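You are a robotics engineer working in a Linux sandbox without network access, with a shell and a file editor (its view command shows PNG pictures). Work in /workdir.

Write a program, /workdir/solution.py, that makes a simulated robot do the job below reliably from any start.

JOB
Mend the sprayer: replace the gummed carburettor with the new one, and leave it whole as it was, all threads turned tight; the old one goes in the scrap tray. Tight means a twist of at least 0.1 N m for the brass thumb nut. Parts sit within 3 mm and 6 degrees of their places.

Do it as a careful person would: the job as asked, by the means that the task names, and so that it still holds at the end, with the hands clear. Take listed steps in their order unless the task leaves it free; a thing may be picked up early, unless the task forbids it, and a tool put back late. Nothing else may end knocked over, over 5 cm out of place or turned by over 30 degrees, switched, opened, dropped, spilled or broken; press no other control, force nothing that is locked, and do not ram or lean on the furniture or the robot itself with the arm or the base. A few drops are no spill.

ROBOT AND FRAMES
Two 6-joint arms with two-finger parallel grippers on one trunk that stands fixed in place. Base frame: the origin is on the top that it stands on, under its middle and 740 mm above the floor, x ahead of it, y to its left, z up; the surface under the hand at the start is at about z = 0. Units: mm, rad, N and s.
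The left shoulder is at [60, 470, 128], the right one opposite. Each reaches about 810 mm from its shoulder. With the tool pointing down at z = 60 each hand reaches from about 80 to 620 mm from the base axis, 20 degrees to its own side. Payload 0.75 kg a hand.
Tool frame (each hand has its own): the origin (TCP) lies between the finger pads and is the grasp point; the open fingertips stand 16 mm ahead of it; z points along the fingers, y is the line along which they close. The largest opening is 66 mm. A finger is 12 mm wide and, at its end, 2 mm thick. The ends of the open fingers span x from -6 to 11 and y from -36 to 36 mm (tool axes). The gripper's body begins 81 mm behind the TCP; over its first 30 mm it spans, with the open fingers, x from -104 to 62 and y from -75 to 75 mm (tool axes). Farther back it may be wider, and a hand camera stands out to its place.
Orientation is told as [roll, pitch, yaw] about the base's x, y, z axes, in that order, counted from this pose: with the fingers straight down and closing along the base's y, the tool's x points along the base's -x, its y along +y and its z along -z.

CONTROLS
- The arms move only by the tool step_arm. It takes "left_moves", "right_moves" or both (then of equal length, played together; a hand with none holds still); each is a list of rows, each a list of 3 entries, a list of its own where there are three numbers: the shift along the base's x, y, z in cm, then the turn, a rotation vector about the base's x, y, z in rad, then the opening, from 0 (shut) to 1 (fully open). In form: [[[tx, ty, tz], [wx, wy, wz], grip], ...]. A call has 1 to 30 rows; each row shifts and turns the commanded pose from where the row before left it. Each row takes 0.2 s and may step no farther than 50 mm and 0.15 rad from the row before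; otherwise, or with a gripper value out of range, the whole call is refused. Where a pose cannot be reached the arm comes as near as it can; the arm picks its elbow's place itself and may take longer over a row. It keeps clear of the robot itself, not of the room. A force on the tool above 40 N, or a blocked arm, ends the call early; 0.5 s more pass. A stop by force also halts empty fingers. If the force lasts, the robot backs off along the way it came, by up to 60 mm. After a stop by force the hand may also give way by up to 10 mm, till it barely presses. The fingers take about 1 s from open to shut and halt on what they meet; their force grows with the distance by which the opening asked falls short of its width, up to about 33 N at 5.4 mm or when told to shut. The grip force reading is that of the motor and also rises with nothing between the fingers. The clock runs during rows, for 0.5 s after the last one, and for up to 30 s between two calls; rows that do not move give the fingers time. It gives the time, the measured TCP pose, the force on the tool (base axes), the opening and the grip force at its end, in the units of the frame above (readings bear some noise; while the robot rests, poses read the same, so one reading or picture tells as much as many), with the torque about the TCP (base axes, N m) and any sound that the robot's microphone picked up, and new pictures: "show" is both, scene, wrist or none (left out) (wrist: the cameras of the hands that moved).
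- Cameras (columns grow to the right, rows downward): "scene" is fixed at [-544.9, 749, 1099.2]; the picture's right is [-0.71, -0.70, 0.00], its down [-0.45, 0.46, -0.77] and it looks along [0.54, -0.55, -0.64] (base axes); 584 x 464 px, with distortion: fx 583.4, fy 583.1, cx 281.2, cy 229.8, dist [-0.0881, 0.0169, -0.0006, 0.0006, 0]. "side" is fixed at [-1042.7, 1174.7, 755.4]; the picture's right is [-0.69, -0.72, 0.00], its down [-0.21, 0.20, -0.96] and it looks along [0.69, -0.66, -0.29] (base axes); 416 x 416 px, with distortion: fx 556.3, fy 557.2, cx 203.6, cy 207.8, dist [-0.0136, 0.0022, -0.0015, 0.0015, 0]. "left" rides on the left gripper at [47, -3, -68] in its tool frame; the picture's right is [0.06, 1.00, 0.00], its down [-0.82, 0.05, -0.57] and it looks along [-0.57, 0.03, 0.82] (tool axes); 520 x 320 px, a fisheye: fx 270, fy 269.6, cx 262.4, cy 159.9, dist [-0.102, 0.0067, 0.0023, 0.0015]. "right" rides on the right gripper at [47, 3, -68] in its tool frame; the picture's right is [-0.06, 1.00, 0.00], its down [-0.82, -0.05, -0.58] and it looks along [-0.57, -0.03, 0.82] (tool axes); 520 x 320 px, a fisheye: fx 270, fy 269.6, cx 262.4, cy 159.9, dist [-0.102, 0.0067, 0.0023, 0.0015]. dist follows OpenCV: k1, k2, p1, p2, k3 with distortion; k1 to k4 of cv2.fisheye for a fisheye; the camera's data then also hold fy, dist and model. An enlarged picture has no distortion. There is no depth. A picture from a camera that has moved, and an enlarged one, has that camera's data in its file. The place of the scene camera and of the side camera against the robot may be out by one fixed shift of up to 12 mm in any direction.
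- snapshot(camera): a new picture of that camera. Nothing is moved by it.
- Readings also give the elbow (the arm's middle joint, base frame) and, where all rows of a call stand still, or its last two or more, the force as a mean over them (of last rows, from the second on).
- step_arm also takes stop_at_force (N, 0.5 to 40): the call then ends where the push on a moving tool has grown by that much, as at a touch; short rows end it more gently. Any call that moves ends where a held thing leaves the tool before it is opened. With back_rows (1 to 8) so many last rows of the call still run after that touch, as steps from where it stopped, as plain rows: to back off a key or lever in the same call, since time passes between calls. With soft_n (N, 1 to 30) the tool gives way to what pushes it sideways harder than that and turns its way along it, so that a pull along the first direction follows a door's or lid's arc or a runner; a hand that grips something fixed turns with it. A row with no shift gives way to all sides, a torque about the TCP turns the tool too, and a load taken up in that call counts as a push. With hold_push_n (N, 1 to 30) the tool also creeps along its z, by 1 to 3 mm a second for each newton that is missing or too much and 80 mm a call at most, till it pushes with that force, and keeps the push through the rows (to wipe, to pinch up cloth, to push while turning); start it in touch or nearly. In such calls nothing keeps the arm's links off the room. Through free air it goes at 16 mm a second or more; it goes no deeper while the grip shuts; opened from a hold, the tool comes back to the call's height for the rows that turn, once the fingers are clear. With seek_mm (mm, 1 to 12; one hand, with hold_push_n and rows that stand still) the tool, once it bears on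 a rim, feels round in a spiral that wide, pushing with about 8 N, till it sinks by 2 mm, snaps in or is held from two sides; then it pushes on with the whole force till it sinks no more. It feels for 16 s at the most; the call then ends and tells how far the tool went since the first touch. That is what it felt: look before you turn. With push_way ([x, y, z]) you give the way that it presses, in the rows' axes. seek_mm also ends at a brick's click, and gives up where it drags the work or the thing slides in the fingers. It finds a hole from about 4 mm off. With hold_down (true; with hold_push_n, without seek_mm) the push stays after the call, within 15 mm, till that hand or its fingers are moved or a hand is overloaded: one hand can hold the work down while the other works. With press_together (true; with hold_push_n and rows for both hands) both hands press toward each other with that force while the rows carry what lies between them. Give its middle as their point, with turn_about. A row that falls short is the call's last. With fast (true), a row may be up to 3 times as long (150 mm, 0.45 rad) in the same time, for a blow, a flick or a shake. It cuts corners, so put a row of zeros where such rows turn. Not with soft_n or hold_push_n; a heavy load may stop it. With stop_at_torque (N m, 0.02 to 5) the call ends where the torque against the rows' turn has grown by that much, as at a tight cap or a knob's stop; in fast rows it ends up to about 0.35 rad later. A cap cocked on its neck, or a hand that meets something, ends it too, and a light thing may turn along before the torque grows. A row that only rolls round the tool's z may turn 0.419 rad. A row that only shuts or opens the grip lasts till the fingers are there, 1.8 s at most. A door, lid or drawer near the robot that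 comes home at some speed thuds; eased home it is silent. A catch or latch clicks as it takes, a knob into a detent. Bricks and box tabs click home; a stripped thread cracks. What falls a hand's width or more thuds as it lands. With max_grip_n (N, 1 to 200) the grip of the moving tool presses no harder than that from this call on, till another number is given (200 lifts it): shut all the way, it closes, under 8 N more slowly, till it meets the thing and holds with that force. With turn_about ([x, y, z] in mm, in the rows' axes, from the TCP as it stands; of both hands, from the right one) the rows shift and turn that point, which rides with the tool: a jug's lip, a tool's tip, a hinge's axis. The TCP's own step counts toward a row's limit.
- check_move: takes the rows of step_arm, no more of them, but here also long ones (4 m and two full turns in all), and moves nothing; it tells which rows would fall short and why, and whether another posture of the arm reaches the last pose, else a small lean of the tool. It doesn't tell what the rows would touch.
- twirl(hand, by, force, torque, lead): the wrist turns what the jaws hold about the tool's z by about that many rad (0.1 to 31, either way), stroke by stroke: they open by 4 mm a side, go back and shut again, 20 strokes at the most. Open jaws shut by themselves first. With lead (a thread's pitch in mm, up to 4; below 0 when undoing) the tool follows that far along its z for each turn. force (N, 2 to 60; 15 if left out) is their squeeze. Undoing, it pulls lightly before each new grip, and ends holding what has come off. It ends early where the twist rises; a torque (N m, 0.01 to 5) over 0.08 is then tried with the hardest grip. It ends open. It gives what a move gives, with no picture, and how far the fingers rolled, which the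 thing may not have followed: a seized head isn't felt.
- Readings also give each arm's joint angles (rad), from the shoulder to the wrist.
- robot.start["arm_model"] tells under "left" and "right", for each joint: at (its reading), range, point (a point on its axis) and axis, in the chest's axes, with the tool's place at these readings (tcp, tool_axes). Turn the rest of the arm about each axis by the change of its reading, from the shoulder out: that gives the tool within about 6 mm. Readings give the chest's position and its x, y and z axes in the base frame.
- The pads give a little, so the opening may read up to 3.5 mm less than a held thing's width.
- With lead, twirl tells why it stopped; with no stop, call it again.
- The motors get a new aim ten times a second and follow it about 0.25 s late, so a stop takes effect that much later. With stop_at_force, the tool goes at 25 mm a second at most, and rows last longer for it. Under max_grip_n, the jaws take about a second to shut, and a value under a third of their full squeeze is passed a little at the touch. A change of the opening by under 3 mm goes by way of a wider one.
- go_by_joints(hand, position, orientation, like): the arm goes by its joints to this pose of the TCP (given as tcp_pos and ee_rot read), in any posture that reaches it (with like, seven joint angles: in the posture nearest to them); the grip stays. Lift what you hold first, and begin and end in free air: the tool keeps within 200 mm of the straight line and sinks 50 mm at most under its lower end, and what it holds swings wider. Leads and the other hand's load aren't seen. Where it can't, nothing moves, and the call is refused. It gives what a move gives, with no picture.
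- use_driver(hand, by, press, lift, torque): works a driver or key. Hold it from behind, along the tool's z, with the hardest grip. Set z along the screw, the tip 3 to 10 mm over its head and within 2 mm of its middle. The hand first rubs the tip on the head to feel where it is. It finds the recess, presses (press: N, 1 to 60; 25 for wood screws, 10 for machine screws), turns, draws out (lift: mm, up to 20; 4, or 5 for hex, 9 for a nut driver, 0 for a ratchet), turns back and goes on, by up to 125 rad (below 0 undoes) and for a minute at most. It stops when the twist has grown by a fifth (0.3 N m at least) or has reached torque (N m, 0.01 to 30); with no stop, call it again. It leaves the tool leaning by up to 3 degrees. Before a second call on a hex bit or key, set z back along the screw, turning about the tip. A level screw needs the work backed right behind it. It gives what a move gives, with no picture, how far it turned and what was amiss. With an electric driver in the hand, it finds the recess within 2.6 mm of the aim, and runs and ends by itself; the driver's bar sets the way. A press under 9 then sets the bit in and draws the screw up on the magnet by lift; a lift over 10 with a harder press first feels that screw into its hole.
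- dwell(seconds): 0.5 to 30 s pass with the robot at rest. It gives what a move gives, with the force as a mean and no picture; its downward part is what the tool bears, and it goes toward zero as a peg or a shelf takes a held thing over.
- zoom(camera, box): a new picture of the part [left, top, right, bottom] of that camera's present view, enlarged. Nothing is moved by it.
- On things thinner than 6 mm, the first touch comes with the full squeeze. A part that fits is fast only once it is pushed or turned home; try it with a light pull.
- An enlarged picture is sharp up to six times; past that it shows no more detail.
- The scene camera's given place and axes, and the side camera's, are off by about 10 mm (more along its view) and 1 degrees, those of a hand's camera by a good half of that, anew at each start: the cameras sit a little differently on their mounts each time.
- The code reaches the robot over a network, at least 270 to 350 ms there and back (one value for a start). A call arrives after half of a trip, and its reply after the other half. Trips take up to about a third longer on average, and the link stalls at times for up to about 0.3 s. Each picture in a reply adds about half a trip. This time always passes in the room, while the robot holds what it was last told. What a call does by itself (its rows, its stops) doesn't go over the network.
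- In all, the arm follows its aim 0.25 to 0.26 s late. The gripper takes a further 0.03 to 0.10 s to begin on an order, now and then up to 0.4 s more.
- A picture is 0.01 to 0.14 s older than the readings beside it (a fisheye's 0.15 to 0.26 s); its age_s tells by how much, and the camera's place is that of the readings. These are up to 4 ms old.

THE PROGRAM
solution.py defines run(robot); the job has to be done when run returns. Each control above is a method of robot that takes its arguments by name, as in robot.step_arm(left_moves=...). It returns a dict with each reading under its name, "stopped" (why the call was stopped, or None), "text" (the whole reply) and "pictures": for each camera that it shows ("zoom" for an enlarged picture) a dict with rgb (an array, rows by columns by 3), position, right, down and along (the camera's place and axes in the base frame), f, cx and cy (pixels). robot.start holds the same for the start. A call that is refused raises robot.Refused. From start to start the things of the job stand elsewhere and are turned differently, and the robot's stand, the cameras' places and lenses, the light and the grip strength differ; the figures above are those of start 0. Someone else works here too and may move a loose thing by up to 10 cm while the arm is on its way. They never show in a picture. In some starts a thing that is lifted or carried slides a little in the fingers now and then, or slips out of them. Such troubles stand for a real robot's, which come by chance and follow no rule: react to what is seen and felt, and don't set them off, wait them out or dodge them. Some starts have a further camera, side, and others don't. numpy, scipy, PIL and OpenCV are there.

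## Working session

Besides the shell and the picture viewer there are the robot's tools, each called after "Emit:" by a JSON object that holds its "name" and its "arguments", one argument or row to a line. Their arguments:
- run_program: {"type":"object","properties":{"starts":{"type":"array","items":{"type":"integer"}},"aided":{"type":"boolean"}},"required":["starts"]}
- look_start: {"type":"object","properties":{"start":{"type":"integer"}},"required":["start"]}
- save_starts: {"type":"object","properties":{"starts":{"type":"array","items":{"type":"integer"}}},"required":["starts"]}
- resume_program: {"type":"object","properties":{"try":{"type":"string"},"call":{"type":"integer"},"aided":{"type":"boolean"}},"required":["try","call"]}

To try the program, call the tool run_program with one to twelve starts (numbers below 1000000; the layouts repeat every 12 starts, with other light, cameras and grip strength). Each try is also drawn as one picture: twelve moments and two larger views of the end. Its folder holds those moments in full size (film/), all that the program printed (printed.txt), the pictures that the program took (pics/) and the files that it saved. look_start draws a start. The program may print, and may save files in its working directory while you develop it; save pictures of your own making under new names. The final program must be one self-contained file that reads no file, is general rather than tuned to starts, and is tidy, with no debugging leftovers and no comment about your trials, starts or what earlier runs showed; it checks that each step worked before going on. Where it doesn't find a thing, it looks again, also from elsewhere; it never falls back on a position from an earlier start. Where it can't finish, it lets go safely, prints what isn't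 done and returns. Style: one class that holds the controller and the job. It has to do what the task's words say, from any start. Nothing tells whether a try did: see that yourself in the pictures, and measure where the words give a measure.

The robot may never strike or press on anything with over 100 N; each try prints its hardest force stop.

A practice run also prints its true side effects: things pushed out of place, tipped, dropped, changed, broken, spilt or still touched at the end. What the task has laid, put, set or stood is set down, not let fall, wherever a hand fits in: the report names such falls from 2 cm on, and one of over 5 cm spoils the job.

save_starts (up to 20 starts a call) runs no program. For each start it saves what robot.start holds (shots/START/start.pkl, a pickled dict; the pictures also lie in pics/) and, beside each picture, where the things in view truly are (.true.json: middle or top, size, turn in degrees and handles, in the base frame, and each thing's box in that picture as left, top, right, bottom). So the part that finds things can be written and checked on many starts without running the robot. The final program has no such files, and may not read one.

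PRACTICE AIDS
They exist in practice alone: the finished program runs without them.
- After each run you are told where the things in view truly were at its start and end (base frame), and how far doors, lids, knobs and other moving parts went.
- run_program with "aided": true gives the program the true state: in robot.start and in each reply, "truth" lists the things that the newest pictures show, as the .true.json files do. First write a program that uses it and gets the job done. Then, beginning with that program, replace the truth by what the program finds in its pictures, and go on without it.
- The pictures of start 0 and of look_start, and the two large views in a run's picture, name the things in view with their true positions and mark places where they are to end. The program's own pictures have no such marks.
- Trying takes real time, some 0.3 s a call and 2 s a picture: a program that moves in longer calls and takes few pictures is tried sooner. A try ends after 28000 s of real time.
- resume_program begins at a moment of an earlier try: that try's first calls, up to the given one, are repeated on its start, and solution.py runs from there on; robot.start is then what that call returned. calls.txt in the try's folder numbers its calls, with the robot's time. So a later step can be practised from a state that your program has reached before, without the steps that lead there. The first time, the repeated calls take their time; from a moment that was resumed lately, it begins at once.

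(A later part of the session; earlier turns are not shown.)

View /tmp/m.png

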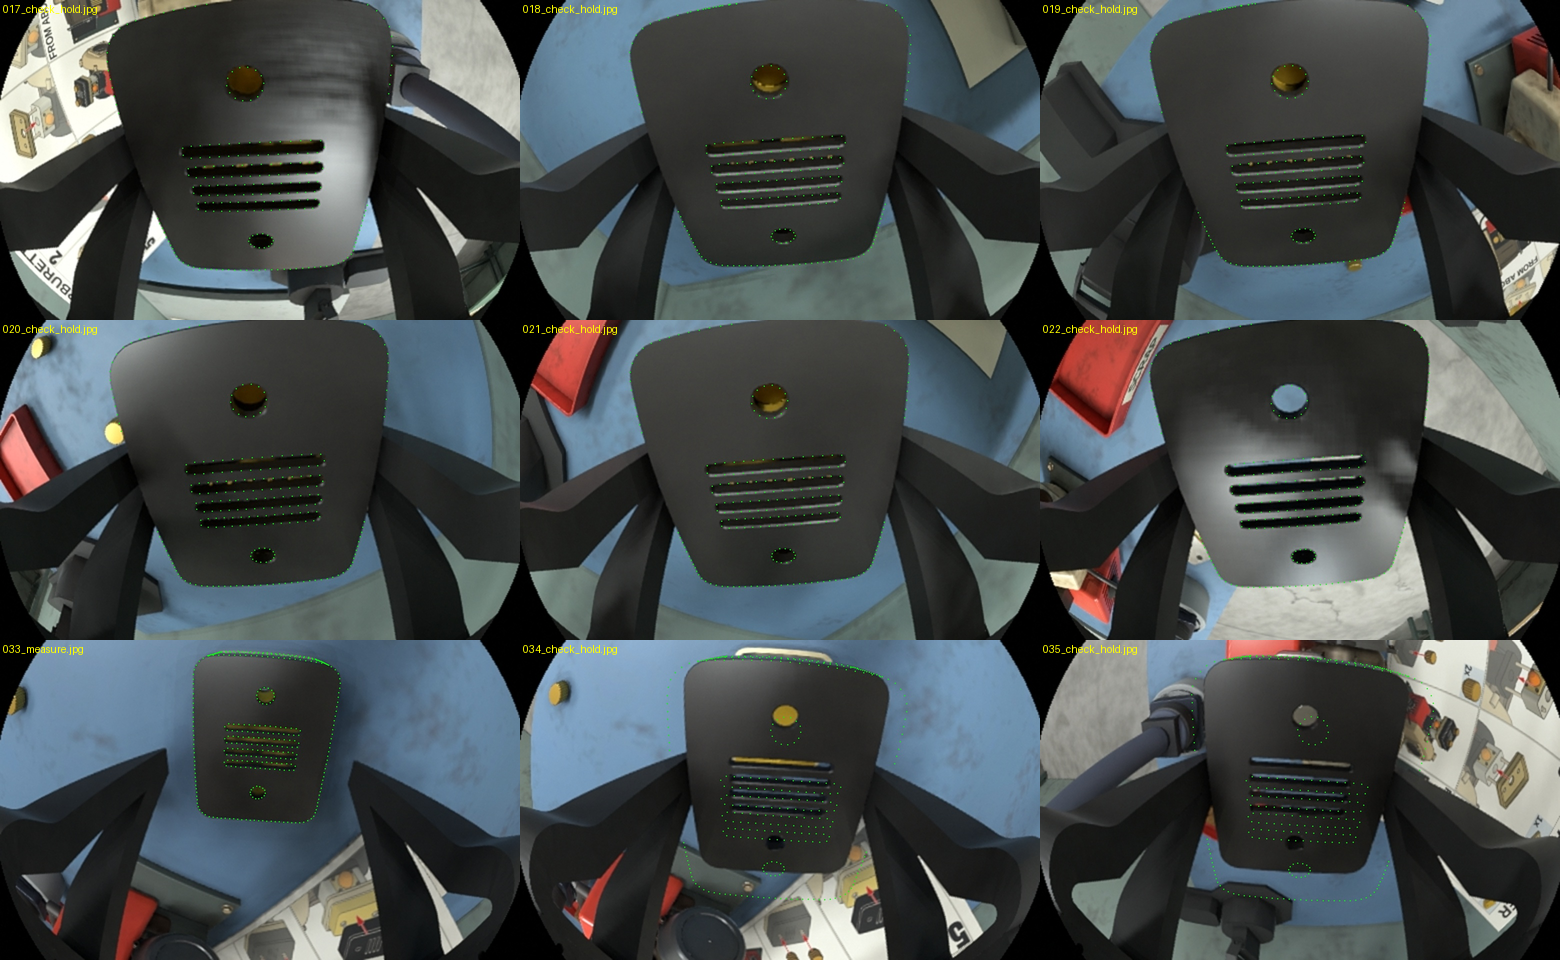

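```bash
cd /workdir && wc -l prog.py && sed -n 1,520p prog.py
```

```text
1476 prog.py
"""Mends the sprayer: swaps its gummed carburettor for the new one and puts filter and nuts back."""
from types import SimpleNamespace

import cv2
import numpy as np
from scipy.spatial.transform import Rotation

# ---------------------------------------------------------------- poses

def pose(p=(0, 0, 0), R=None):
    T = np.eye(4)
    T[:3, 3] = p
    if R is not None:
        T[:3, :3] = R
    return T


def rx(a):
    c, s = np.cos(a), np.sin(a)
    return np.array([[1, 0, 0], [0, c, -s], [0, s, c]])


def ry(a):
    c, s = np.cos(a), np.sin(a)
    return np.array([[c, 0, s], [0, 1, 0], [-s, 0, c]])


def rz(a):
    c, s = np.cos(a), np.sin(a)
    return np.array([[c, -s, 0], [s, c, 0], [0, 0, 1]])


def level(x, y, z, yaw=0.0):
    return pose((x, y, z), rz(yaw))


def yaw_of(T):
    return np.arctan2(T[1, 0], T[0, 0])


def inv(T):
    return pose(-T[:3, :3].T @ T[:3, 3], T[:3, :3].T)


def carry(T, P):
    return np.asarray(P, float) @ T[:3, :3].T + T[:3, 3]


def rotvec(R):
    return Rotation.from_matrix(R).as_rotvec()


def twist(x):
    return pose(x[:3], cv2.Rodrigues(np.array(x[3:], float))[0])


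def untwist(T):
    return np.r_[T[:3, 3], rotvec(T[:3, :3])]


def raised(T, dz):
    return pose((0, 0, dz)) @ T


def unit(v):
    return v / (np.linalg.norm(v, axis=-1, keepdims=True) + 1e-12)


def wrap(a):
    return (a + np.pi) % (2 * np.pi) - np.pi


def apart(A, B):
    return np.linalg.norm(A[:2, 3] - B[:2, 3])


def steps(d, w=(0, 0, 0), pace=25.0):
    """A shift d and a turn w, cut into rows of at most pace."""
    d, w = np.asarray(d, float), np.asarray(w, float)
    n = int(max(np.ceil(np.linalg.norm(d) / pace), np.ceil(np.linalg.norm(w) / 0.145), 1))
    return [(d / n, w / n)] * n


def between(A, B):
    return B[:3, 3] - A[:3, 3], rotvec(B[:3, :3] @ A[:3, :3].T)


# ---------------------------------------------------------------- arm

DOWN = np.diag([-1.0, 1.0, -1.0])
SIDE = {"left": -1, "right": 1}
OTHER = {"left": "right", "right": "left"}
UPPER, CRANK, FORE, HAND = np.hypot(300, 60), np.arctan2(60, 300), 300.0, 199.8
JAWS, FOOT = 66.0, 568.0
LEAST = np.array([-3.0, -1.75, 0.3, -2.0, 0.3, -2.95])
MOST = np.array([3.0, 1.2, 3.0, 2.0, 2.15, 2.95])
# Per arm: joint offsets, sag, and the shift and turn of the hand's camera.
ARM_SPREAD = np.r_[[0.025, 0.02, 0.02, 0.04, 0.03, 0.04], [0.008, 0.012, 0.008], [0.4, 0.3, 0.7], [0.005] * 3]


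def shoulder(hand):
    return np.array([60.0, -470.0 * SIDE[hand], 128.0])


def forward(hand, q):
    g = SIDE[hand]
    waist = rz(g * q[0])
    elbow = shoulder(hand) + waist @ ry(q[1] + CRANK)[:, 2] * UPPER
    R = waist @ ry(q[1] + q[2])
    wrist = elbow + R[:, 2] * FORE
    R = R @ rz(g * q[3]) @ ry(q[4]) @ rz(g * q[5])
    return pose(wrist + R[:, 2] * HAND, R)


def joints(hand, T):
    g = SIDE[hand]
    d = T[:3, 3] - T[:3, 2] * HAND - shoulder(hand)
    span = min(np.linalg.norm(d), UPPER + FORE - 1e-3)
    waist = np.arctan2(d[1], d[0])
    upper = np.arctan2(np.hypot(d[0], d[1]), d[2])
    upper -= np.arccos((UPPER**2 + span**2 - FORE**2) / (2 * UPPER * span))
    bend = np.pi - np.arccos((UPPER**2 + FORE**2 - span**2) / (2 * UPPER * FORE))
    M = (rz(waist) @ ry(upper + bend)).T @ T[:3, :3]
    return np.array([g * waist, upper - CRANK, bend + CRANK, g * np.arctan2(M[1, 2], M[0, 2]),
                     np.arccos(np.clip(M[2, 2], -1, 1)), g * np.arctan2(M[2, 1], -M[2, 0])])


def downward(x, y, z, yaw=0.0):
    return pose((x, y, z), rz(yaw) @ DOWN)


def heading(T):
    return np.arctan2(-T[1, 0], -T[0, 0])


def overhang(q):
    """How far from the robot's middle the upper arm stands out sideways when it leans back."""
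    return 470 + (17 - 300 * np.sin(q[1])) * np.sin(q[0]) + 42 * abs(np.cos(q[0]))


def joint_error(q, k):
    """How far the joints truly stand from their readings: offsets k[:6], sag k[6:9]."""
    tool = np.sin(q[1] + q[2] + q[4])
    fore = np.sin(q[1] + q[2]) + 0.25 * tool
    upper = fore + 1.5 * np.sin(q[1] + CRANK)
    return k[:6] + np.array([0, k[6] * upper, k[7] * fore, 0, k[8] * tool, 0])


# ---------------------------------------------------------------- cameras

def make_view(picture):
    axes = np.array([picture["right"], picture["down"], picture["along"]]).T
    rgb = np.ascontiguousarray(picture["rgb"])
    soft = cv2.GaussianBlur(np.sqrt(rgb.astype(np.float32) + 8) * 16, (0, 0), 0.8)
    r, g, b = np.moveaxis(np.log(cv2.GaussianBlur(rgb.astype(np.float32), (0, 0), 0.8) + 10), 2, 0)
    return SimpleNamespace(
        tone=np.dstack([r - g, b - g, (r + g + b) / 3]),
        rgb=rgb, gx=cv2.Sobel(soft, cv2.CV_32F, 1, 0) / 8, gy=cv2.Sobel(soft, cv2.CV_32F, 0, 1) / 8,
        f=np.array([picture["f"], picture.get("fy", picture["f"])]),
        c=np.array([picture["cx"], picture["cy"]]), dist=picture.get("dist"),
        fisheye=picture.get("model") == "fisheye", blind=np.zeros(rgb.shape[:2], bool),
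        pose=pose(picture["position"], Rotation.from_matrix(axes).as_matrix()))


def project(view, P):
    k = view.dist
    if view.fisheye:
        r = np.hypot(P[..., 0], P[..., 1]) + 1e-9
        t = np.arctan2(r, P[..., 2])
        u = t * t
        xy = P[..., :2] * (t * (1 + u * (k[0] + u * (k[1] + u * (k[2] + u * k[3])))) / r)[..., None]
    else:
        xy = P[..., :2] / np.maximum(P[..., 2:], 1e-3)
        if k is not None:
            u = np.minimum((xy * xy).sum(-1, keepdims=True), 1.5)
            xy = xy * (1 + u * (k[0] + u * k[1]))
    return xy * view.f + view.c


def sight_line(view, uv):
    want = (np.asarray(uv, float) - view.c) / view.f
    xy = want.copy()
    for _ in range(12):
        if view.fisheye:
            t = np.linalg.norm(xy, axis=-1, keepdims=True) + 1e-9
            ray = np.concatenate([xy * np.sin(t) / t, np.cos(t)], -1)
        else:
            ray = unit(np.concatenate([xy, np.ones_like(xy[..., :1])], -1))
        xy += want - (project(view, ray) - view.c) / view.f
    return ray


def sample(image, uv, how=cv2.INTER_LINEAR):
    m = uv.reshape(-1, uv.shape[-2], 2).astype(np.float32)
    out = np.concatenate([cv2.remap(image, m[i:i + 30000], None, how) for i in range(0, len(m), 30000)])
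    return out.reshape(uv.shape[:-1] + image.shape[2:])


# ---------------------------------------------------------------- shapes and their outlines

def rounded(a, b, r, at=(0, 0)):
    t = (np.linspace(0, np.pi / 2, 6) + np.arange(4)[:, None] * np.pi / 2)
    corners = np.array([[1, 1], [-1, 1], [-1, -1], [1, -1]]) * [a / 2 - r, b / 2 - r]
    return (corners[:, None] + r * np.stack([np.cos(t), np.sin(t)], -1)).reshape(-1, 2) + at


def circle(r, at=(0, 0)):
    t = np.arange(24) * np.pi / 12
    return r * np.c_[np.cos(t), np.sin(t)] + at


def trace(polygon, z, step):
    """Points (first three columns) and directions (last three) along a level polygon."""
    e = np.roll(polygon, -1, 0) - polygon
    ends = np.r_[0, np.cumsum(np.linalg.norm(e, axis=1))]
    n = max(int(ends[-1] / step), 14)
    t = (np.arange(n) + 0.5) * ends[-1] / n
    i = np.searchsorted(ends, t) - 1
    return np.c_[polygon[i] + unit(e[i]) * (t - ends[i])[:, None], np.full(n, z), unit(e[i]), np.zeros(n)]


def prism(polygon, z0, z1, edges="top bottom side", marks=(), step=2.0):
    """An upright convex solid; edges names the ones that show, marks are openings in its top."""
    e = unit(np.roll(polygon, -1, 0) - polygon)
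    n = np.c_[e[:, 1], -e[:, 0]]
    lines = [np.zeros((0, 6))] + [trace(m, z1, step) for m in marks]
    lines += [trace(polygon, z, step) for z, name in ((z1, "top"), (z0, "bottom")) if name in edges]
    return SimpleNamespace(
        polygon=polygon, lines=np.concatenate(lines),
        heights=np.arange(z0 + step / 2, z1, step) if "side" in edges else [],
        normals=np.r_[np.c_[n, np.zeros(len(n))], [[0, 0, 1], [0, 0, -1]]],
        offsets=np.r_[(n * polygon).sum(1), z1, -z0])


def wire(lines):
    return SimpleNamespace(polygon=None, lines=lines, heights=[])


def hidden(solid, eye, P, grow=-0.05):
    """Which of the points P the solid hides from the eye."""
    if solid.polygon is None:
        return np.zeros(len(P), bool)
    rate = (P - eye) @ solid.normals.T
    t = (solid.offsets + grow - solid.normals @ eye) / np.where(rate == 0, 1e-9, rate)
    enter, leave = np.where(rate < 0, t, 0).max(1), np.where(rate >= 0, t, 9).min(1)
    return (enter < leave) & (enter < 1 - 0.3 / np.linalg.norm(P - eye, axis=1))


def outline(view, T, shape):
    """The points and directions of the edges of shape that show when it stands at T in the camera's frame."""
    eye = inv(T)[:3, 3]
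    lines = [s.lines for s in shape]
    for s in shape:
        if len(s.heights):
            facing = s.normals[:-2] @ eye > s.offsets[:-2]
            for corner in s.polygon[facing != np.roll(facing, 1)]:
                lines.append(np.array([[*corner, z, 0, 0, 1] for z in s.heights]))
    lines = np.concatenate(lines)
    uv = project(view, carry(T, lines[:, :3]))
    keep = ((uv > 3) & (uv < np.array(view.blind.shape[::-1]) - 4)).all(1)
    lines, uv = lines[keep], uv[keep].astype(int)
    lines = lines[~view.blind[uv[:, 1], uv[:, 0]]]
    for s in shape:
        lines = lines[~hidden(s, eye, lines[:, :3])]
    return lines[:, :3], lines[:, 3:]


def edge_pixels(view, T, P, D):
    uv = project(view, carry(T, P))
    t = unit(project(view, carry(T, P + 0.2 * D)) - uv)
    return uv, np.stack([t[..., 1], -t[..., 0]], -1)


def edge_strength(view, uv, n, how=cv2.INTER_CUBIC):
    gx, gy = sample(view.gx, uv, how), sample(view.gy, uv, how)
    across = np.linalg.norm(gx * n[..., :1] + gy * n[..., 1:], axis=-1)
    along = np.linalg.norm(gx * n[..., 1:] - gy * n[..., :1], axis=-1)
    return np.maximum(across - 0.5 * along, 0)


def slide(view, T, shape, reach, turns=(0,), scales=(1,)):
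    """Poses near T, best first, at which the outline lies on edges after a shift of up to reach pixels."""
    P, D = outline(view, T, shape)
    if len(P) < 12:
        return [T]
    pick = np.linspace(0, len(P) - 1, min(len(P), 90)).astype(int)
    P, D = P[pick], D[pick]
    s = np.arange(-reach, reach + 1, 2.0)
    shifts = np.stack(np.meshgrid(s, s), -1).reshape(-1, 2)
    found = []
    for turn in turns:
        for scale in scales:
            middle = carry(T, P.mean(0))
            T1 = pose(middle * (scale - 1)) @ T @ level(0, 0, 0, turn)
            uv, n = edge_pixels(view, T1, P, D)
            score = np.tanh(edge_strength(view, uv + shifts[:, None], n, cv2.INTER_LINEAR) / 6).mean(1)
            middle = carry(T1, P.mean(0))
            there = sight_line(view, project(view, middle) + shifts[score.argmax()]) * np.linalg.norm(middle)
            found.append((score.max(), pose(there - middle) @ T1))
    return [T1 for _, T1 in sorted(found, key=lambda f: -f[0])]


def fit(view, T, shape, prior, spread, ranges=(6, 4, 3, 2, 2)):
    """Draws the outline of shape onto the picture's edges; spread is the covariance of the prior pose."""
    stiffness = np.linalg.inv(spread)
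    for reach in ranges:
        P, D = outline(view, T, shape)
        if len(P) < 12:
            return SimpleNamespace(T=T, score=0.0, information=np.zeros((6, 6)), doubt=0.0)
        uv, n = edge_pixels(view, T, P, D)
        s = np.arange(-reach - 1.5, reach + 1.51, 0.5)
        profile = edge_strength(view, uv[:, None] + s[:, None] * n[:, None], n[:, None])
        a, b, c = profile[:, :-2], profile[:, 1:-1], profile[:, 2:]
        place = s[1:-1] + np.clip(0.25 * (a - c) / np.minimum(a - 2 * b + c, -1e-6), -0.5, 0.5)
        merit = np.where((b >= a) & (b > c), np.tanh(np.maximum(b - 1, 0) / 6), 0)
        rows = np.arange(len(P))
        for step in range(5):
            moved = [((project(view, carry(T @ twist(e), P)) - uv) * n).sum(1)
                     for e in np.r_[np.zeros((1, 6)), np.eye(6) * 1e-4]]
            J = (np.array(moved[1:]) - moved[0]).T / 1e-4
            gap = moved[0][:, None] - place
            weight = merit / (1 + (gap / max(reach * 0.5 * 0.85**step, 0.7))**2)**1.5
            best = weight.argmax(1)
            gap, weight = gap[rows, best], weight[rows, best] * 0.25
            information = J.T @ (J * weight[:, None])
            off = untwist(inv(prior) @ T)
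            T = T @ twist(-np.linalg.solve(information + stiffness, J.T @ (weight * gap) + stiffness @ off))
    good = (merit[rows, best] > 0.15) & (abs(gap) < 1)
    return SimpleNamespace(T=T, score=good.mean(), information=information, doubt=off @ stiffness @ off)


def sigmas(*s):
    return np.diag(np.square(s))


# Straight edges of one finger that the hand's camera sees, from the middle of its gripping face.
FINGER_EDGES = np.array([[[7.6, 0.0, 16.0], [-0.4, 0.0, 16.0]], [[-1.4, 0.04, 14.01], [-25.06, 6.45, -52.76]],
                         [[9.13, 2.25, 14.64], [18.61, 23.8, -33.7]], [[10.8, 5.96, -43.42], [19.44, 7.16, -52.66]],
                         [[16.21, 7.47, -55.8], [2.0, 7.06, -55.91]]])
FINGER_RIM = np.array([[-25.4, 6.5, -53], [-1.4, 0, 14], [-1.4, 0, 16], [9.1, 0, 16], [9.1, 2.3, 16],
                       [18.6, 24, -33.7], [34, 30, -45], [34, 45, -60], [4, 45, -60]])


def finger_shape(opening):
    t = np.linspace(0.03, 0.97, 20)[:, None, None]
    P = (FINGER_EDGES[:, 0] * (1 - t) + FINGER_EDGES[:, 1] * t).reshape(-1, 3) + [0, opening / 2, 0]
    lines = np.c_[P, np.tile(unit(FINGER_EDGES[:, 1] - FINGER_EDGES[:, 0]), (20, 1))]
    return [wire(np.r_[lines, lines * [1, -1, 1, 1, -1, 1]])]


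def finger_mask(view, eye, opening):
    mask = np.zeros(view.blind.shape, np.uint8)
    rim = np.linspace(FINGER_RIM, np.roll(FINGER_RIM, -1, 0), 12, axis=1).reshape(-1, 3) + [0, opening / 2, 0]
    for g in (1, -1):
        cv2.fillPoly(mask, [np.int32(project(view, carry(inv(eye), rim * [1, g, 1])).round())], 1)
    return cv2.dilate(mask, np.ones((7, 7))) > 0


# ---------------------------------------------------------------- finding things by their colours

def ramp(x, low, high):
    return np.clip((x - low) / (high - low), 0, 1) * 2 - 1


def colours(view, bench):
    """How well each pixel matches each colour, from -1 to 1; bench is the tint of the bench in this camera."""
    red, blue, light = np.moveaxis(view.tone, 2, 0)
    glare = ramp(view.rgb[..., 0].astype(np.float32), 215, 245)
    other = np.maximum(ramp(np.linalg.norm(view.tone[..., :2] - bench, axis=2), 0.13, 0.27), glare)
    plain = light[(other < 0) & ~view.blind]
    light = light - np.median(plain if len(plain) > 500 else light)
    window = np.ones((21, 21))
    paper = cv2.morphologyEx(np.minimum(ramp(light, 0.05, 0.35), other), cv2.MORPH_CLOSE, window)
    ink = cv2.dilate(cv2.morphologyEx(light, cv2.MORPH_BLACKHAT, window[:9, :9]), np.ones((41, 41)))
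    return {"other": other, "red": ramp(red + np.minimum(blue, 0), 0.25, 0.55), "dark": ramp(-light, 0.1, 0.5),
            "brass": np.maximum(np.minimum(ramp(-blue, 0.25, 0.55), ramp(red + blue, 0.4, 0.1)), glare),
            "orange": np.minimum(ramp(red, 0.1, 0.35), ramp(-blue, 0.15, 0.45)),
            "print": np.minimum(paper, ramp(ink, 0.15, 0.35))}


def ground(centre, radius, cell):
    s = np.arange(-int(radius / cell), int(radius / cell) + 1) * cell
    return np.stack(np.meshgrid(s, s), -1) + centre


def lookup(view, xy, z):
    """The pixels of the points xy at the height z, and whether the view shows them."""
    P = carry(inv(view.pose), np.concatenate([xy, np.full(xy.shape[:-1] + (1,), z)], -1))
    uv = project(view, P)
    return uv, (sample(np.float32(~view.blind), uv) > 0.99) & (P[..., 2] > 0.45 * np.linalg.norm(P, axis=-1))


def plan(views, colour, xy, z):
    """One colour at the points xy of the level z, as the views show it; 0 where none does."""
    total, count = 0, 0
    for view in views:
        uv, seen = lookup(view, xy, z)
        total, count = total + seen * sample(view.colours[colour], uv), count + seen
    return np.float32(total / np.maximum(count, 1))


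def search(views, pattern, centre, radius, cell, turns):
    """The best level pose of a pattern within radius of centre, and its score (1 at best).

    A pattern's layers are: colour, height, polygon, width of a rim that lacks the colour, weight.
    """
    size = max(np.linalg.norm(polygon, axis=1).max() + rim for _, _, polygon, rim, _ in pattern)
    xy = ground(centre, radius + size, cell)
    half = int(size / cell) + 1
    plans = [plan(views, colour, xy, z) for colour, z, *_ in pattern]
    outside = np.linalg.norm(xy - centre, axis=2) > radius
    found = []
    for turn in turns:
        score = 0
        for layer, (_, _, polygon, rim, weight) in zip(plans, pattern):
            mask = np.zeros((2 * half + 1,) * 2, np.uint8)
            corners = polygon @ rz(turn)[:2, :2].T / cell + half
            cv2.fillPoly(mask, [np.int32(corners * 16)], 1, shift=4)
            kernel = mask / mask.sum()
            if rim:
                around = (cv2.distanceTransform(1 - mask, cv2.DIST_L2, 5) <= rim / cell) & (mask == 0)
                kernel = (kernel - around / around.sum()) / 2
            score = score + weight * cv2.filter2D(layer, -1, kernel)
        score[outside] = -9
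        found.append((score.max(), *xy.reshape(-1, 2)[score.argmax()], turn))
    score, x, y, turn = max(found)
    return level(x, y, 0, turn), score / sum(abs(layer[4]) for layer in pattern)


def patch(x0, x1, y0, y1):
    return np.array([[x0, y0], [x1, y0], [x1, y1], [x0, y1]], float)


def angles(n, span=2 * np.pi):
    return np.arange(n) * span / n


# ---------------------------------------------------------------- room to move

def box(x0, x1, y0, y1, z0, z1, margin=0.0, frame=np.eye(4)):
    low, high = np.array([x0, y0, z0], float), np.array([x1, y1, z1], float)
    return SimpleNamespace(T=frame @ pose((low + high) / 2), half=(high - low) / 2, margin=margin)


def placed(T, boxes):
    return [SimpleNamespace(T=T @ b.T, half=b.half, margin=b.margin) for b in boxes]


def skin(b, n=3):
    s = np.linspace(-1, 1, n)
    return carry(b.T, np.stack(np.meshgrid(s, s, s), -1).reshape(-1, 3) * (b.half + b.margin))


def distance(boxes, P):
    """How far each of the points P lies from the nearest box."""
    T = np.array([b.T for b in boxes])
    d = abs((P - T[:, None, :3, 3]) @ T[:, :3, :3]) - np.array([b.half for b in boxes])[:, None]
    d = np.linalg.norm(np.maximum(d, 0), axis=2) + np.minimum(d.max(2), 0)
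    return (d - np.array([b.margin for b in boxes])[:, None]).min(0)


def covered(view, boxes):
    """The pixels that the boxes cover."""
    mask = np.zeros(view.blind.shape, np.uint8)
    for b in boxes:
        P = carry(inv(view.pose), skin(b, 7))
        P = P[P[:, 2] > 0.3 * np.linalg.norm(P, axis=1)]
        if len(P):
            cv2.fillConvexPoly(mask, cv2.convexHull(np.int32(project(view, P))), 1)
    return mask > 0


# Balls (x, y, z, radius) that fill a finger, from its gripping face, and the rest of the hand.
FINGER = np.array([[3.5, 1, 12, 5], [3, 3, 0, 8], [2, 6, -15, 12], [0, 10, -35, 18], [0, 8, -60, 24]])
PALM = np.array([[0, y, -88, 28] for y in (-52, -26, 0, 26, 52)]
                + [[51, 0, -83, 16], [-82, 0, -121, 33], [0, 0, -130, 36], [0, 0, -175, 36]])


def arm_balls(hand, T, opening, q):
    finger = FINGER + [0, opening / 2, 0, 0]
    balls = np.r_[finger, finger * [1, -1, 1, 1], PALM]
    elbow = shoulder(hand) + rz(SIDE[hand] * q[0]) @ ry(q[1] + CRANK)[:, 2] * UPPER
    forearm = np.linspace(carry(T, (0, 0, -HAND)), elbow, 12)
    return np.r_[carry(T, balls[:, :3]), forearm], np.r_[balls[:, 3], [30] * 12]


ROBOT = [box(-38, 38, -38, 38, 0, 32, 10), box(-15, 15, -15, 15, 0, 70, 20),
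         box(0, 0, 0, 0, 0, 510, 24, pose((0, 0, 75), ry(-0.319)))]
ROBOT += [box(0, 120, y - 60, y + 60, 0, top, margin) for y in (-470, 470) for top, margin in ((0, 45), (150, 18))]


# ---------------------------------------------------------------- the things; each frame lies in the thing's underside

STUD = 22.0
CARB_Z, FILTER_Z, NUT_Z, STUD_TIP = 142.0, 172.0, 204.0, 213.0
THREAD = 6.0


def holes(r):
    return [circle(r, (x, 0)) for x in (-STUD, STUD)]


def nut_shape(z=0.0, x=0.0):
    return [prism(circle(9.6, (x, 0)), z + 3, z + 14.6, "top side", step=1.5)]


def filter_shape(z=0.0, x=0.0):
    slots = [rounded(3, 30, 1.45, (x + dx, 0)) for dx in (-8.1, -2.7, 2.7, 8.1)]
    return [prism(rounded(76, 56, 7.5), z + 12, z + 32, marks=slots + holes(3.35)),
            prism(rounded(76, 56, 7.5), z, z + 12, "bottom side")]


def carb_shape(z=0.0, x=0.0):
    return [prism(rounded(57, 31.9, 5.8), z, z + 30, marks=holes(3.35) + [circle(7.5)], step=1.5),
            prism(rounded(31, 4, 0.1, (x, -18)), z + 2, z + 28, ""),
            prism(circle(8.5, (x, -25)), z + 7, z + 23, "")]


def flange_shape(z):
    return [prism(rounded(60, 36, 7), z - 8, z, "top", marks=[circle(7.5)], step=1.5)]
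```

```bash
cd /workdir && sed -n 520,1010p prog.py
```

```text
    return [prism(rounded(60, 36, 7), z - 8, z, "top", marks=[circle(7.5)], step=1.5)]


def stud_shape(z, length):
    return [prism(hole, z, z + length - 1.2, "top side", step=1.2) for hole in holes(2.5)]


ENGINE = [box(*sides, 0, top) for *sides, top in (
    (-88, 94, -51, 92, 10), (33, 63, -46, 122, 143), (63, 76, 0, 80, 118), (-75, 35, -5, 92, 122),
    (-44, 34, -66, 0, 106), (-12, 62, -88, -45, 85))]
ENGINE_FAR = [("brass", 212, hole, 0, 0.5) for hole in holes(9)] + [
    ("dark", 195, patch(-36, 36, -26, 26), 0, 1), ("dark", 80, patch(-70, 30, 10, 85), 0, 1),
    ("red", 80, patch(-40, 30, -62, -20), 0, 1.5), ("red", 80, patch(-70, 63, 20, 110), 0, -0.7),
    ("other", 70, patch(-70, 63, -60, 100), 0, 1)]
ENGINE_TOP = [("brass", 217, hole, 6, 1) for hole in holes(9.5)] + [("other", 204, patch(-38, 38, -28, 28), 0, 0.5)]
COWL = [("red", 106, patch(-40, 30, -62, -30), 0, 1)]


def make_nut(x):
    return SimpleNamespace(
        name="thumb nut", kind="nut", at="engine", seat=level(x, 0, NUT_Z), shape=nut_shape, turns=[0.0], height=15,
        boxes=[box(-3, 3, -3, 3, 7, 8, 7)], pattern=[("brass", 14, circle(9.5), 8, 1), ("other", 10, circle(11), 10, 1)],
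        width=18.3, jaws=40, grasps=[downward(0, 0, 20, a) @ pose((-1, 0, 0)) for a in angles(12)])


def make_filter():
    return SimpleNamespace(
        name="air filter", kind="filter", at="engine", seat=level(0, 0, FILTER_Z), shape=filter_shape, turns=angles(18, np.pi), height=32,
        boxes=[box(-33, 33, -23, 23, 5, 27, 5)],
        pattern=[("other", 28, patch(-38, 38, -28, 28), 14, 1), ("brass", 28, patch(-10, 10, -15, 15), 10, 0.3)],
        width=55.4, jaws=JAWS, grasps=[downward(0, 0, 20, a) @ pose((-3, 0, 0)) for a in (0, np.pi)])


def make_carb(name, at, bulb):
    return SimpleNamespace(
        name=name, kind="carb", at=at, seat=level(0, 0, CARB_Z), shape=carb_shape, turns=angles(36), height=30,
        boxes=[box(-24, 24, -14, 19, 5, 25, 5), box(-2, 2, -26, -20, 13, 17, 7)],
        pattern=[("other", 26, patch(-28, 28, -18, 19), 16, 1), (bulb, 18, circle(6.5, (0, -27)), 0, 0.4)],
        width=56.3, jaws=JAWS,
        grasps=[downward(0, 0, 16, a) @ pose(R=ry(lean)) @ pose((-3, 0, -16))
                for lean in (0, 0.2, -0.2, 0.4, -0.4) for a in (np.pi / 2, -np.pi / 2)])


def make_tray():
    return SimpleNamespace(
        name="scrap tray", kind="tray", at="lost", turns=angles(24, np.pi), height=24,
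        pattern=[("red", 20, patch(-70, 70, -60, 60), 16, 1)],
        boxes=[box(x - 2, x + 2, -60, 60, 0, 24) for x in (-68, 68)] + [box(-70, 70, y - 2, y + 2, 0, 24) for y in (-58, 58)])


def make_leaflet():
    def strip(colour, x0, x1, z, weight):
        return colour, z, patch(x0, x1, 0.728 * z - 108, 0.728 * z - 84), 0, weight

    face = [strip("other", -210, 210, 25, 1)] + [strip("print", -210, 210, z, 0.7) for z in (80, 160, 230)]
    ends = [strip("print", x - 16, x + 16, z, -0.25) for z in (20, 120, 220) for x in (-232, 232)]
    edges = [("other", 0, patch(-210, 210, -122, -100), 0, -1.5), ("print", 265, patch(-210, 210, 110, 140), 0, -1)]
    return SimpleNamespace(
        name="leaflet", kind="leaflet", at="lost", turns=angles(72), pattern=face + ends + edges,
        boxes=[box(-210, 210, 0, 0, 0, 328, 12, pose((0, -96, 0), rx(-0.63))), box(-210, 210, 40, 96, 0, 200, 12)])


def lying(part, T):
    """The pose of the part on the bench under T."""
    return level(*T[:2, 3], 0, yaw_of(T) if len(part.turns) > 1 else 0)


ROOM = 18.0
HOVER = 100.0
STROKE = 5.6
NUT_GRIP = 30.0
TIGHT = 0.16


class Mechanic:
    """Drives both arms through the job.

    The arms' readings are off by millimetres and degrees, so each picture of a known shape also updates a belief
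    about those errors and about the engine's place; all poses here are true poses under that belief.
    A thing is at the "engine", on the "bench" (T in the base frame), in a hand (T in the tool's frame),
    in the "tray", or "lost" (T is where it was last).
    """

    def __init__(self, robot):
        self.robot = robot
        self.now = robot.start
        self.grip = {hand: 1.0 for hand in SIDE}
        self.told = {hand: DOWN for hand in SIDE}
        self.mount, self.tints = {}, {}
        self.edge = {hand: FOOT for hand in SIDE}
        self.belief = np.zeros(33)
        self.spread = sigmas(*ARM_SPREAD, *ARM_SPREAD, 0, 0, 0)
        self.main = None
        self.overview, self.taken = [], []
        self.nuts = [make_nut(-STUD), make_nut(STUD)]
        self.filter = make_filter()
        self.old = make_carb("gummed carburettor", "engine", "other")
        self.new = make_carb("new carburettor", "lost", "orange")
        self.tray, self.leaflet = make_tray(), make_leaflet()
        self.parts = [self.old, self.new, self.filter, *self.nuts]
        self.things = self.parts + [self.tray, self.leaflet]

    # ------------------------------------------------------------ the job

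    def jobs(self):
        first, second = self.nuts
        return [("find the sprayer", self.survey),
                ("take off the first nut", self.park, first), ("take off the second nut", self.park, second),
                ("take off the air filter", self.park, self.filter),
                ("put the gummed carburettor in the scrap tray", self.scrap, self.old),
                ("fit the new carburettor", self.slide_on, self.new), ("refit the air filter", self.slide_on, self.filter),
                ("tighten the first nut", self.screw_on, first), ("tighten the second nut", self.screw_on, second)]

    def work(self):
        jobs = self.jobs()
        while jobs and self.persist(*jobs[0]):
            jobs.pop(0)
        for hand in SIDE:
            self.persist(f"clear the {hand} hand", self.clear, hand)
        print("Not done: " + "; ".join(job[0] for job in jobs) if jobs else "The sprayer is mended.")

    def persist(self, what, step, *things):
        for attempt in range(6):
            try:
                if attempt:
                    self.recover()
                step(*things)
                return True
            except (RuntimeError, self.robot.Refused) as trouble:
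                print(f"Trying to {what}: {trouble}")
        return False

    def recover(self):
        """Lets go of what is still on the engine, and lifts the hands clear."""
        for hand in SIDE:
            part = self.load(hand)
            if part and abs(self.opening(hand) - part.width) > 5:
                self.lose(part)
            if not self.load(hand):
                self.play(hand, [min(max(self.opening(hand) + 14, 36), JAWS)], max_grip_n=200)
            here = self.tool(hand)
            self.rise(hand, 280 if apart(here, self.engine()) < 50 else 140)

    def clear(self, hand):
        part = self.load(hand)
        if part:
            self.set_down(part, self.free_spot(part))
        self.rest(hand)

    def park(self, part):
        if part.at == "lost":
            self.seek(part)
        if part.at == "engine":
            self.take_off(part)
        if part.at in SIDE:
            self.set_down(part, self.free_spot(part))

    def scrap(self, part):
        for _ in range(4):
            if self.tray.at == "lost":
                self.seek(self.tray)
            hand = self.better_hand(lambda h: self.tray_spot(h, part, inv(part.grasps[0]))[0], self.main)
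            self.fetch(hand, part)
            if part.at == "tray":
                return
            spot = self.tray_spot(hand, part, part.T)[1]
            self.travel(hand, self.hover(hand, spot @ inv(part.T)))
            if self.stays(self.tray, self.look(hand)):
                self.set_down(part, spot)
                if part.at == "tray":
                    return
        raise RuntimeError("the scrap tray is not where it was")

    def slide_on(self, part):
        """Lowers a part with two holes over the studs till it rests on its seat."""
        hand = self.main
        self.fetch(hand, part)
        if part.at == "engine":
            return
        if part.kind == "filter" and not self.reaches(hand, self.engine(250) @ inv(part.T)):
            part.T = part.T @ level(0, 0, 0, np.pi)
        self.travel(hand, self.engine(250) @ inv(part.T))
        for shift in ((0, 0), (0, 0), (0, 1.5), (0, -1.5), (1.5, 0), (-1.5, 0)):
            self.check_hold(part)
            self.aim(hand, self.engine(STUD_TIP + 4) @ pose((*shift, 0)) @ inv(part.T), 0.6)
            if self.lower(part, STUD_TIP - 12, touch=False) < 6:
                break
            self.rise(hand, self.tool(hand)[2, 3] + 20)
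        else:
            self.set_down(part, self.free_spot(part))
            raise RuntimeError(f"the {part.name} does not go over the studs")
        self.lower(part, part.seat[2, 3], 10)
        self.check_hold(part)
        if self.height(part) > part.seat[2, 3] + 4:
            raise RuntimeError(f"the {part.name} sticks on the studs")
        self.release(part, "engine")
        self.rise(hand, 250)
        if not self.inspect(hand):
            part.at = "lost"
            raise RuntimeError(f"the {part.name} is not seen on its seat")

    def screw_on(self, nut):
        hand = self.main
        self.fetch(hand, nut)
        if nut.at == hand:
            self.start_thread(nut)
        for _ in range(3):
            self.run_down(nut)
            if self.tighten(nut):
                break
        else:
            raise RuntimeError("the nut does not get tight")
        self.rise(hand, 260)
        if not self.inspect(hand) or not self.sits(nut):
            raise RuntimeError("the nut is not down on the cover")

    # ------------------------------------------------------------ nuts

    def wound(self, T, way):
        """The tool's pose over the part at T with the wrist wound back for a stroke in (1) or out (-1)."""
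        hand = self.main
        out = T[:2, 3] - shoulder(hand)[:2]
        return downward(*T[:3, 3], np.arctan2(out[1], out[0]) + way * STROKE / 2)

    def over_nut(self, nut, way, risen=0.0):
        return self.wound(raised(self.engine() @ nut.seat, 21 + risen), way) @ pose((-1, 0, 0))

    def roll(self, hand, angle, pace=0.41):
        n = int(abs(angle) / pace) + 1
        return [(np.zeros(3), self.told[hand][:, 2] * angle / n)] * n

    def wind_back(self, nut, way):
        """Lets go of the nut and winds the wrist back for the next stroke, centred again if it has rolled aside."""
        hand = self.main
        here, stud = self.tool(hand), self.engine() @ nut.seat
        if apart(here, stud) > 3.5:
            self.play(hand, [30])
            self.aim(hand, downward(*stud[:2, 3], here[2, 3], heading(here)), 1.2, 4)
        angle = -way * STROKE / 2 - SIDE[hand] * joints(hand, self.reading(hand))[5]
        self.play(hand, [30] + self.roll(hand, angle))

    def comes_off(self):
        """Pulls lightly on the held nut; where it stays, the hand goes back."""
        hand = self.main
        z = self.tool(hand)[2, 3]
        for pull in (10, 4):
            self.play(hand, steps((0, 0, pull), pace=4))
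        if self.tool(hand)[2, 3] > z + 4.5:
            return True
        self.play(hand, steps((0, 0, -14), pace=4))
        return False

    def unscrew(self, nut):
        hand = self.main
        for stroke in range(12):
            self.grasp(hand, nut)
            self.play(hand, self.roll(hand, -STROKE))
            if stroke >= 5 and self.comes_off():
                return
            self.wind_back(nut, -1)
            if stroke == 3:
                self.aim(hand, self.over_nut(nut, -1, 3.5), 0.8)
        raise RuntimeError("the nut does not come off")

    def start_thread(self, nut):
        hand = self.main
        stud = self.engine() @ nut.seat
        self.travel(hand, self.wound(raised(stud, 66), 1))
        for _ in range(3):
            self.check_hold(nut)
            if np.linalg.norm(nut.T[:2, 3] - [1, 0]) > 2.5 or -nut.T[2, 2] < np.cos(0.1):
                break
            self.inspect(hand)
            stud = self.engine() @ nut.seat
            self.aim(hand, self.wound(raised(stud, STUD_TIP + 3 - NUT_Z), 1) @ pose(-nut.T[:3, 3]), 0.5)
            self.lower(nut, NUT_Z + THREAD, 6)
            self.play(hand, self.roll(hand, STROKE))
            if not self.comes_off():
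                nut.at = "engine"
                return
            self.rise(hand, 260)
            self.play(hand, self.roll(hand, -STROKE))
        self.set_down(nut, self.free_spot(nut))
        raise RuntimeError("the nut does not take the thread")

    def run_down(self, nut):
        """Turns the nut in till the twist grows, at half the pace where it may seat."""
        hand = self.main
        if apart(self.tool(hand), self.engine() @ nut.seat) > 5 or self.tool(hand)[2, 3] > NUT_Z + 35:
            self.reach_for(nut, lambda: self.over_nut(nut, 1, 2))
        for stroke in range(8):
            self.wind_back(nut, 1)
            if stroke in (1, 4):
                self.aim(hand, self.over_nut(nut, 1, 2.5), 0.8, 2)
            self.grasp(hand, nut, NUT_GRIP)
            if self.play(hand, self.roll(hand, STROKE, 0.41 if 0 < stroke < 4 else 0.2), stop_at_torque=0.12):
                return

    def tighten(self, nut):
        """Turns the seated nut on in small steps; tells whether the twist gets TIGHT above the wrist's friction."""
        hand = self.main

        def step():
            self.play(hand, self.roll(hand, 0.06))
            return self.now[hand + "_ft_torque"][2]

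        self.wind_back(nut, 1)
        self.aim(hand, self.over_nut(nut, 1, 2), 0.8, 2)
        idle = np.mean([step() for _ in range(5)][1:])
        self.grasp(hand, nut, NUT_GRIP)
        firm = 0
        for _ in range(16):
            firm += step() - idle > TIGHT
            if firm == 3:
                break
        self.play(hand, [nut.jaws - 4])
        return firm == 3

    # ------------------------------------------------------------ taking and putting

    def load(self, hand):
        return next((part for part in self.parts if part.at == hand), None)

    def height(self, part):
        return (self.tool(part.at) @ part.T)[2, 3]

    def lose(self, part):
        part.at, part.T = "lost", lying(part, self.tool(part.at) @ part.T)

    def better_hand(self, room, liked):
        if room(liked) >= min(0.6 * ROOM, room(OTHER[liked])):
            return liked
        return OTHER[liked]

    def fetch(self, hand, part):
        """Gets the part into that hand, by way of the other one where it lies out of reach.

        A lost part that turns up where it is meant to go is left there.
        """
        for _ in range(10):
            if part.at == "lost":
                self.seek(part)
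            if part.at in (hand, "tray" if part is self.old else "engine"):
                return
            if part.at in SIDE:
                self.set_down(part, self.free_spot(part, hand))
            elif part.at == "engine":
                self.take_off(part)
            else:
                self.pick_up(self.better_hand(lambda h: self.best_grasp(h, part, part.T)[0], hand), part)
        raise RuntimeError(f"the {part.name} cannot be got hold of")

    def grasp(self, hand, part, force=200):
        self.play(hand, [0], max_grip_n=force)
        if abs(self.opening(hand) - part.width) > 3:
            raise RuntimeError(f"the fingers close to {self.opening(hand):.0f} mm, not on the {part.name}")

    def release(self, part, at):
        hand = part.at
        part.at, part.T = at, lying(part, self.tool(hand) @ part.T)
        self.play(hand, [part.jaws])

    def check_hold(self, part):
        """Measures how the part lies in the fingers: it can slide along them and turn about their closing line."""
        hand = part.at
        if abs(self.opening(hand) - part.width) > 5:
            raise RuntimeError(f"the {part.name} has left the fingers")
        view = self.look(hand, load=False)
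        expected = inv(self.eye(hand)) @ part.T
        A = np.array([untwist(inv(part.T) @ twist(e) @ part.T) for e in np.eye(6) * 1e-4]).T / 1e-4
        spread = A @ sigmas(2.5, 0.8, 2.5, 0.015, 0.05, 0.02) @ A.T
        shape = part.shape()
        best = max((fit(view, T, shape, expected, spread) for T in [expected] + slide(view, expected, shape, 24)),
                   key=lambda f: f.score - 0.004 * f.doubt)
        if best.score > 0.45:
            part.T = self.eye(hand) @ best.T

    def reach_for(self, part, goal):
        """Brings the open fingers round a part on the engine; goal() is the tool's pose by the newest belief."""
        hand = self.main
        self.grip[hand] = part.jaws / JAWS
        self.travel(hand, raised(goal(), 262 - goal()[2, 3]))
        if not self.inspect(hand):
            raise RuntimeError("the engine's top does not look as expected")
        self.close_in(hand, part, goal())

    def close_in(self, hand, part, goal):
        self.go(hand, raised(goal, part.height + 8))
        self.aim(hand, raised(goal, part.height), 0.8, 4)
        self.right_up(hand, goal, 8)
        for short in (4, 0, 0, 0):
            left = self.tool(hand)[2, 3] - goal[2, 3]
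            if left < 1.5:
                return
            self.play(hand, steps((0, 0, short - left), pace=3), stop_at_force=12)
        if self.tool(hand)[2, 3] - goal[2, 3] > 3:
            raise RuntimeError(f"the fingers are held up over the {part.name}")

    def take_off(self, part):
        hand = self.main
        if part.kind == "nut":
            self.reach_for(part, lambda: self.over_nut(part, -1))
            self.unscrew(part)
            part.T = pose((1, 0, 19), DOWN)
        else:
            grasp = min(part.grasps[:2], key=lambda G: abs(joints(hand, self.engine(NUT_Z) @ G)[5]))
            self.reach_for(part, lambda: self.engine() @ part.seat @ grasp)
            self.grasp(hand, part)
            part.T = inv(self.tool(hand)) @ self.engine() @ part.seat
        part.at = hand
        self.play(hand, steps((0, 0, STUD_TIP + 12 - self.height(part)), pace=5))
        self.rise(hand, 246 + part.T[2, 3])
        self.check_hold(part)

    def pick_up(self, hand, part):
        """Takes a part from the bench; where it lies elsewhere than thought, it only notes that."""
        room, grasp = self.best_grasp(hand, part, part.T)
        if room < 0:
            part.at = "lost"
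            raise RuntimeError(f"there is no room for a hand at the {part.name}")
        self.grip[hand] = part.jaws / JAWS
        self.travel(hand, self.hover(hand, part.T @ grasp))
        before = part.T
        view = self.look(hand)
        if not (self.find(part, [view], before, 130) and self.measure(part, view)):
            part.at = "lost"
            return
        if apart(part.T, before) > 15 or abs(wrap(yaw_of(part.T) - yaw_of(before))) > 0.3:
            return
        self.go(hand, raised(part.T @ grasp, part.height + 14))
        if not self.measure(part, self.look(hand)):
            return self.rise(hand, HOVER + 30)
        self.close_in(hand, part, part.T @ grasp)
        self.grasp(hand, part)
        part.at, part.T = hand, inv(self.tool(hand)) @ part.T
        self.rise(hand, self.tool(hand)[2, 3] + 24, 8)
        self.rise(hand, HOVER)
        self.check_hold(part)

    def set_down(self, part, spot):
        hand = part.at
        self.travel(hand, self.hover(hand, spot @ inv(part.T)))
        self.check_hold(part)
        self.go(hand, raised(spot, 42) @ inv(part.T))
        self.aim(hand, raised(spot, 36) @ inv(part.T), 2.5, 6)
        self.right_up(hand, spot @ inv(part.T), 10)
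        if self.lower(part, spot[2, 3]) > 6:
            self.taken.append(spot)
            if part is self.old:
                self.tray.at = "lost"
            raise RuntimeError(f"something is in the way under the {part.name}")
        self.release(part, "bench")
        self.rise(hand, HOVER + 20)
        if part is self.old:
            self.note_scrapped(hand)

    def note_scrapped(self, hand):
        """Looks whether the old carburettor lies in the tray."""
        if self.in_tray() and not self.stays(self.tray, self.look(hand)):
            self.seek(self.tray)
        if self.in_tray():
            self.old.at = "tray"

    def in_tray(self):
        return (abs(carry(inv(self.tray.T), self.old.T[:3, 3])[:2]) < (52, 42)).all()

    def lower(self, part, z, force=7, touch=True):
        """Lowers a held part to the height z, and on till it bears; tells how far above z it has stopped."""
        hand = part.at
        for _ in range(4):
            before = self.height(part)
            if touch and before > z + 12:
                self.play(hand, steps((0, 0, z + 7 - before), pace=4), stop_at_force=12)
            if not touch or self.height(part) < z + 12:
                self.play(hand, steps((0, 0, z - self.height(part) - 14 * touch), pace=1.3), stop_at_force=force)
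            if self.height(part) < z + 2 or self.height(part) > before - 1:
                break
        return self.height(part) - z

    # ------------------------------------------------------------ choosing grasps, spots and ways

    def obstacles(self, but=None):
        boxes = list(ROBOT)
        if self.main:
            top = 220 if any(nut.at == "engine" for nut in self.nuts) else STUD_TIP
            on = [b for part in self.parts if part.at == "engine" and part is not but for b in placed(part.seat, part.boxes)]
            boxes += placed(self.engine(), ENGINE + on + [box(-30, 30, -18, 18, 0, CARB_Z), box(-25, 25, -3, 3, 0, top)])
        return boxes + [b for thing in self.things if thing.at == "bench" and thing is not but for b in placed(thing.T, thing.boxes)]

    def reaches(self, hand, T):
        q = joints(hand, T)
```

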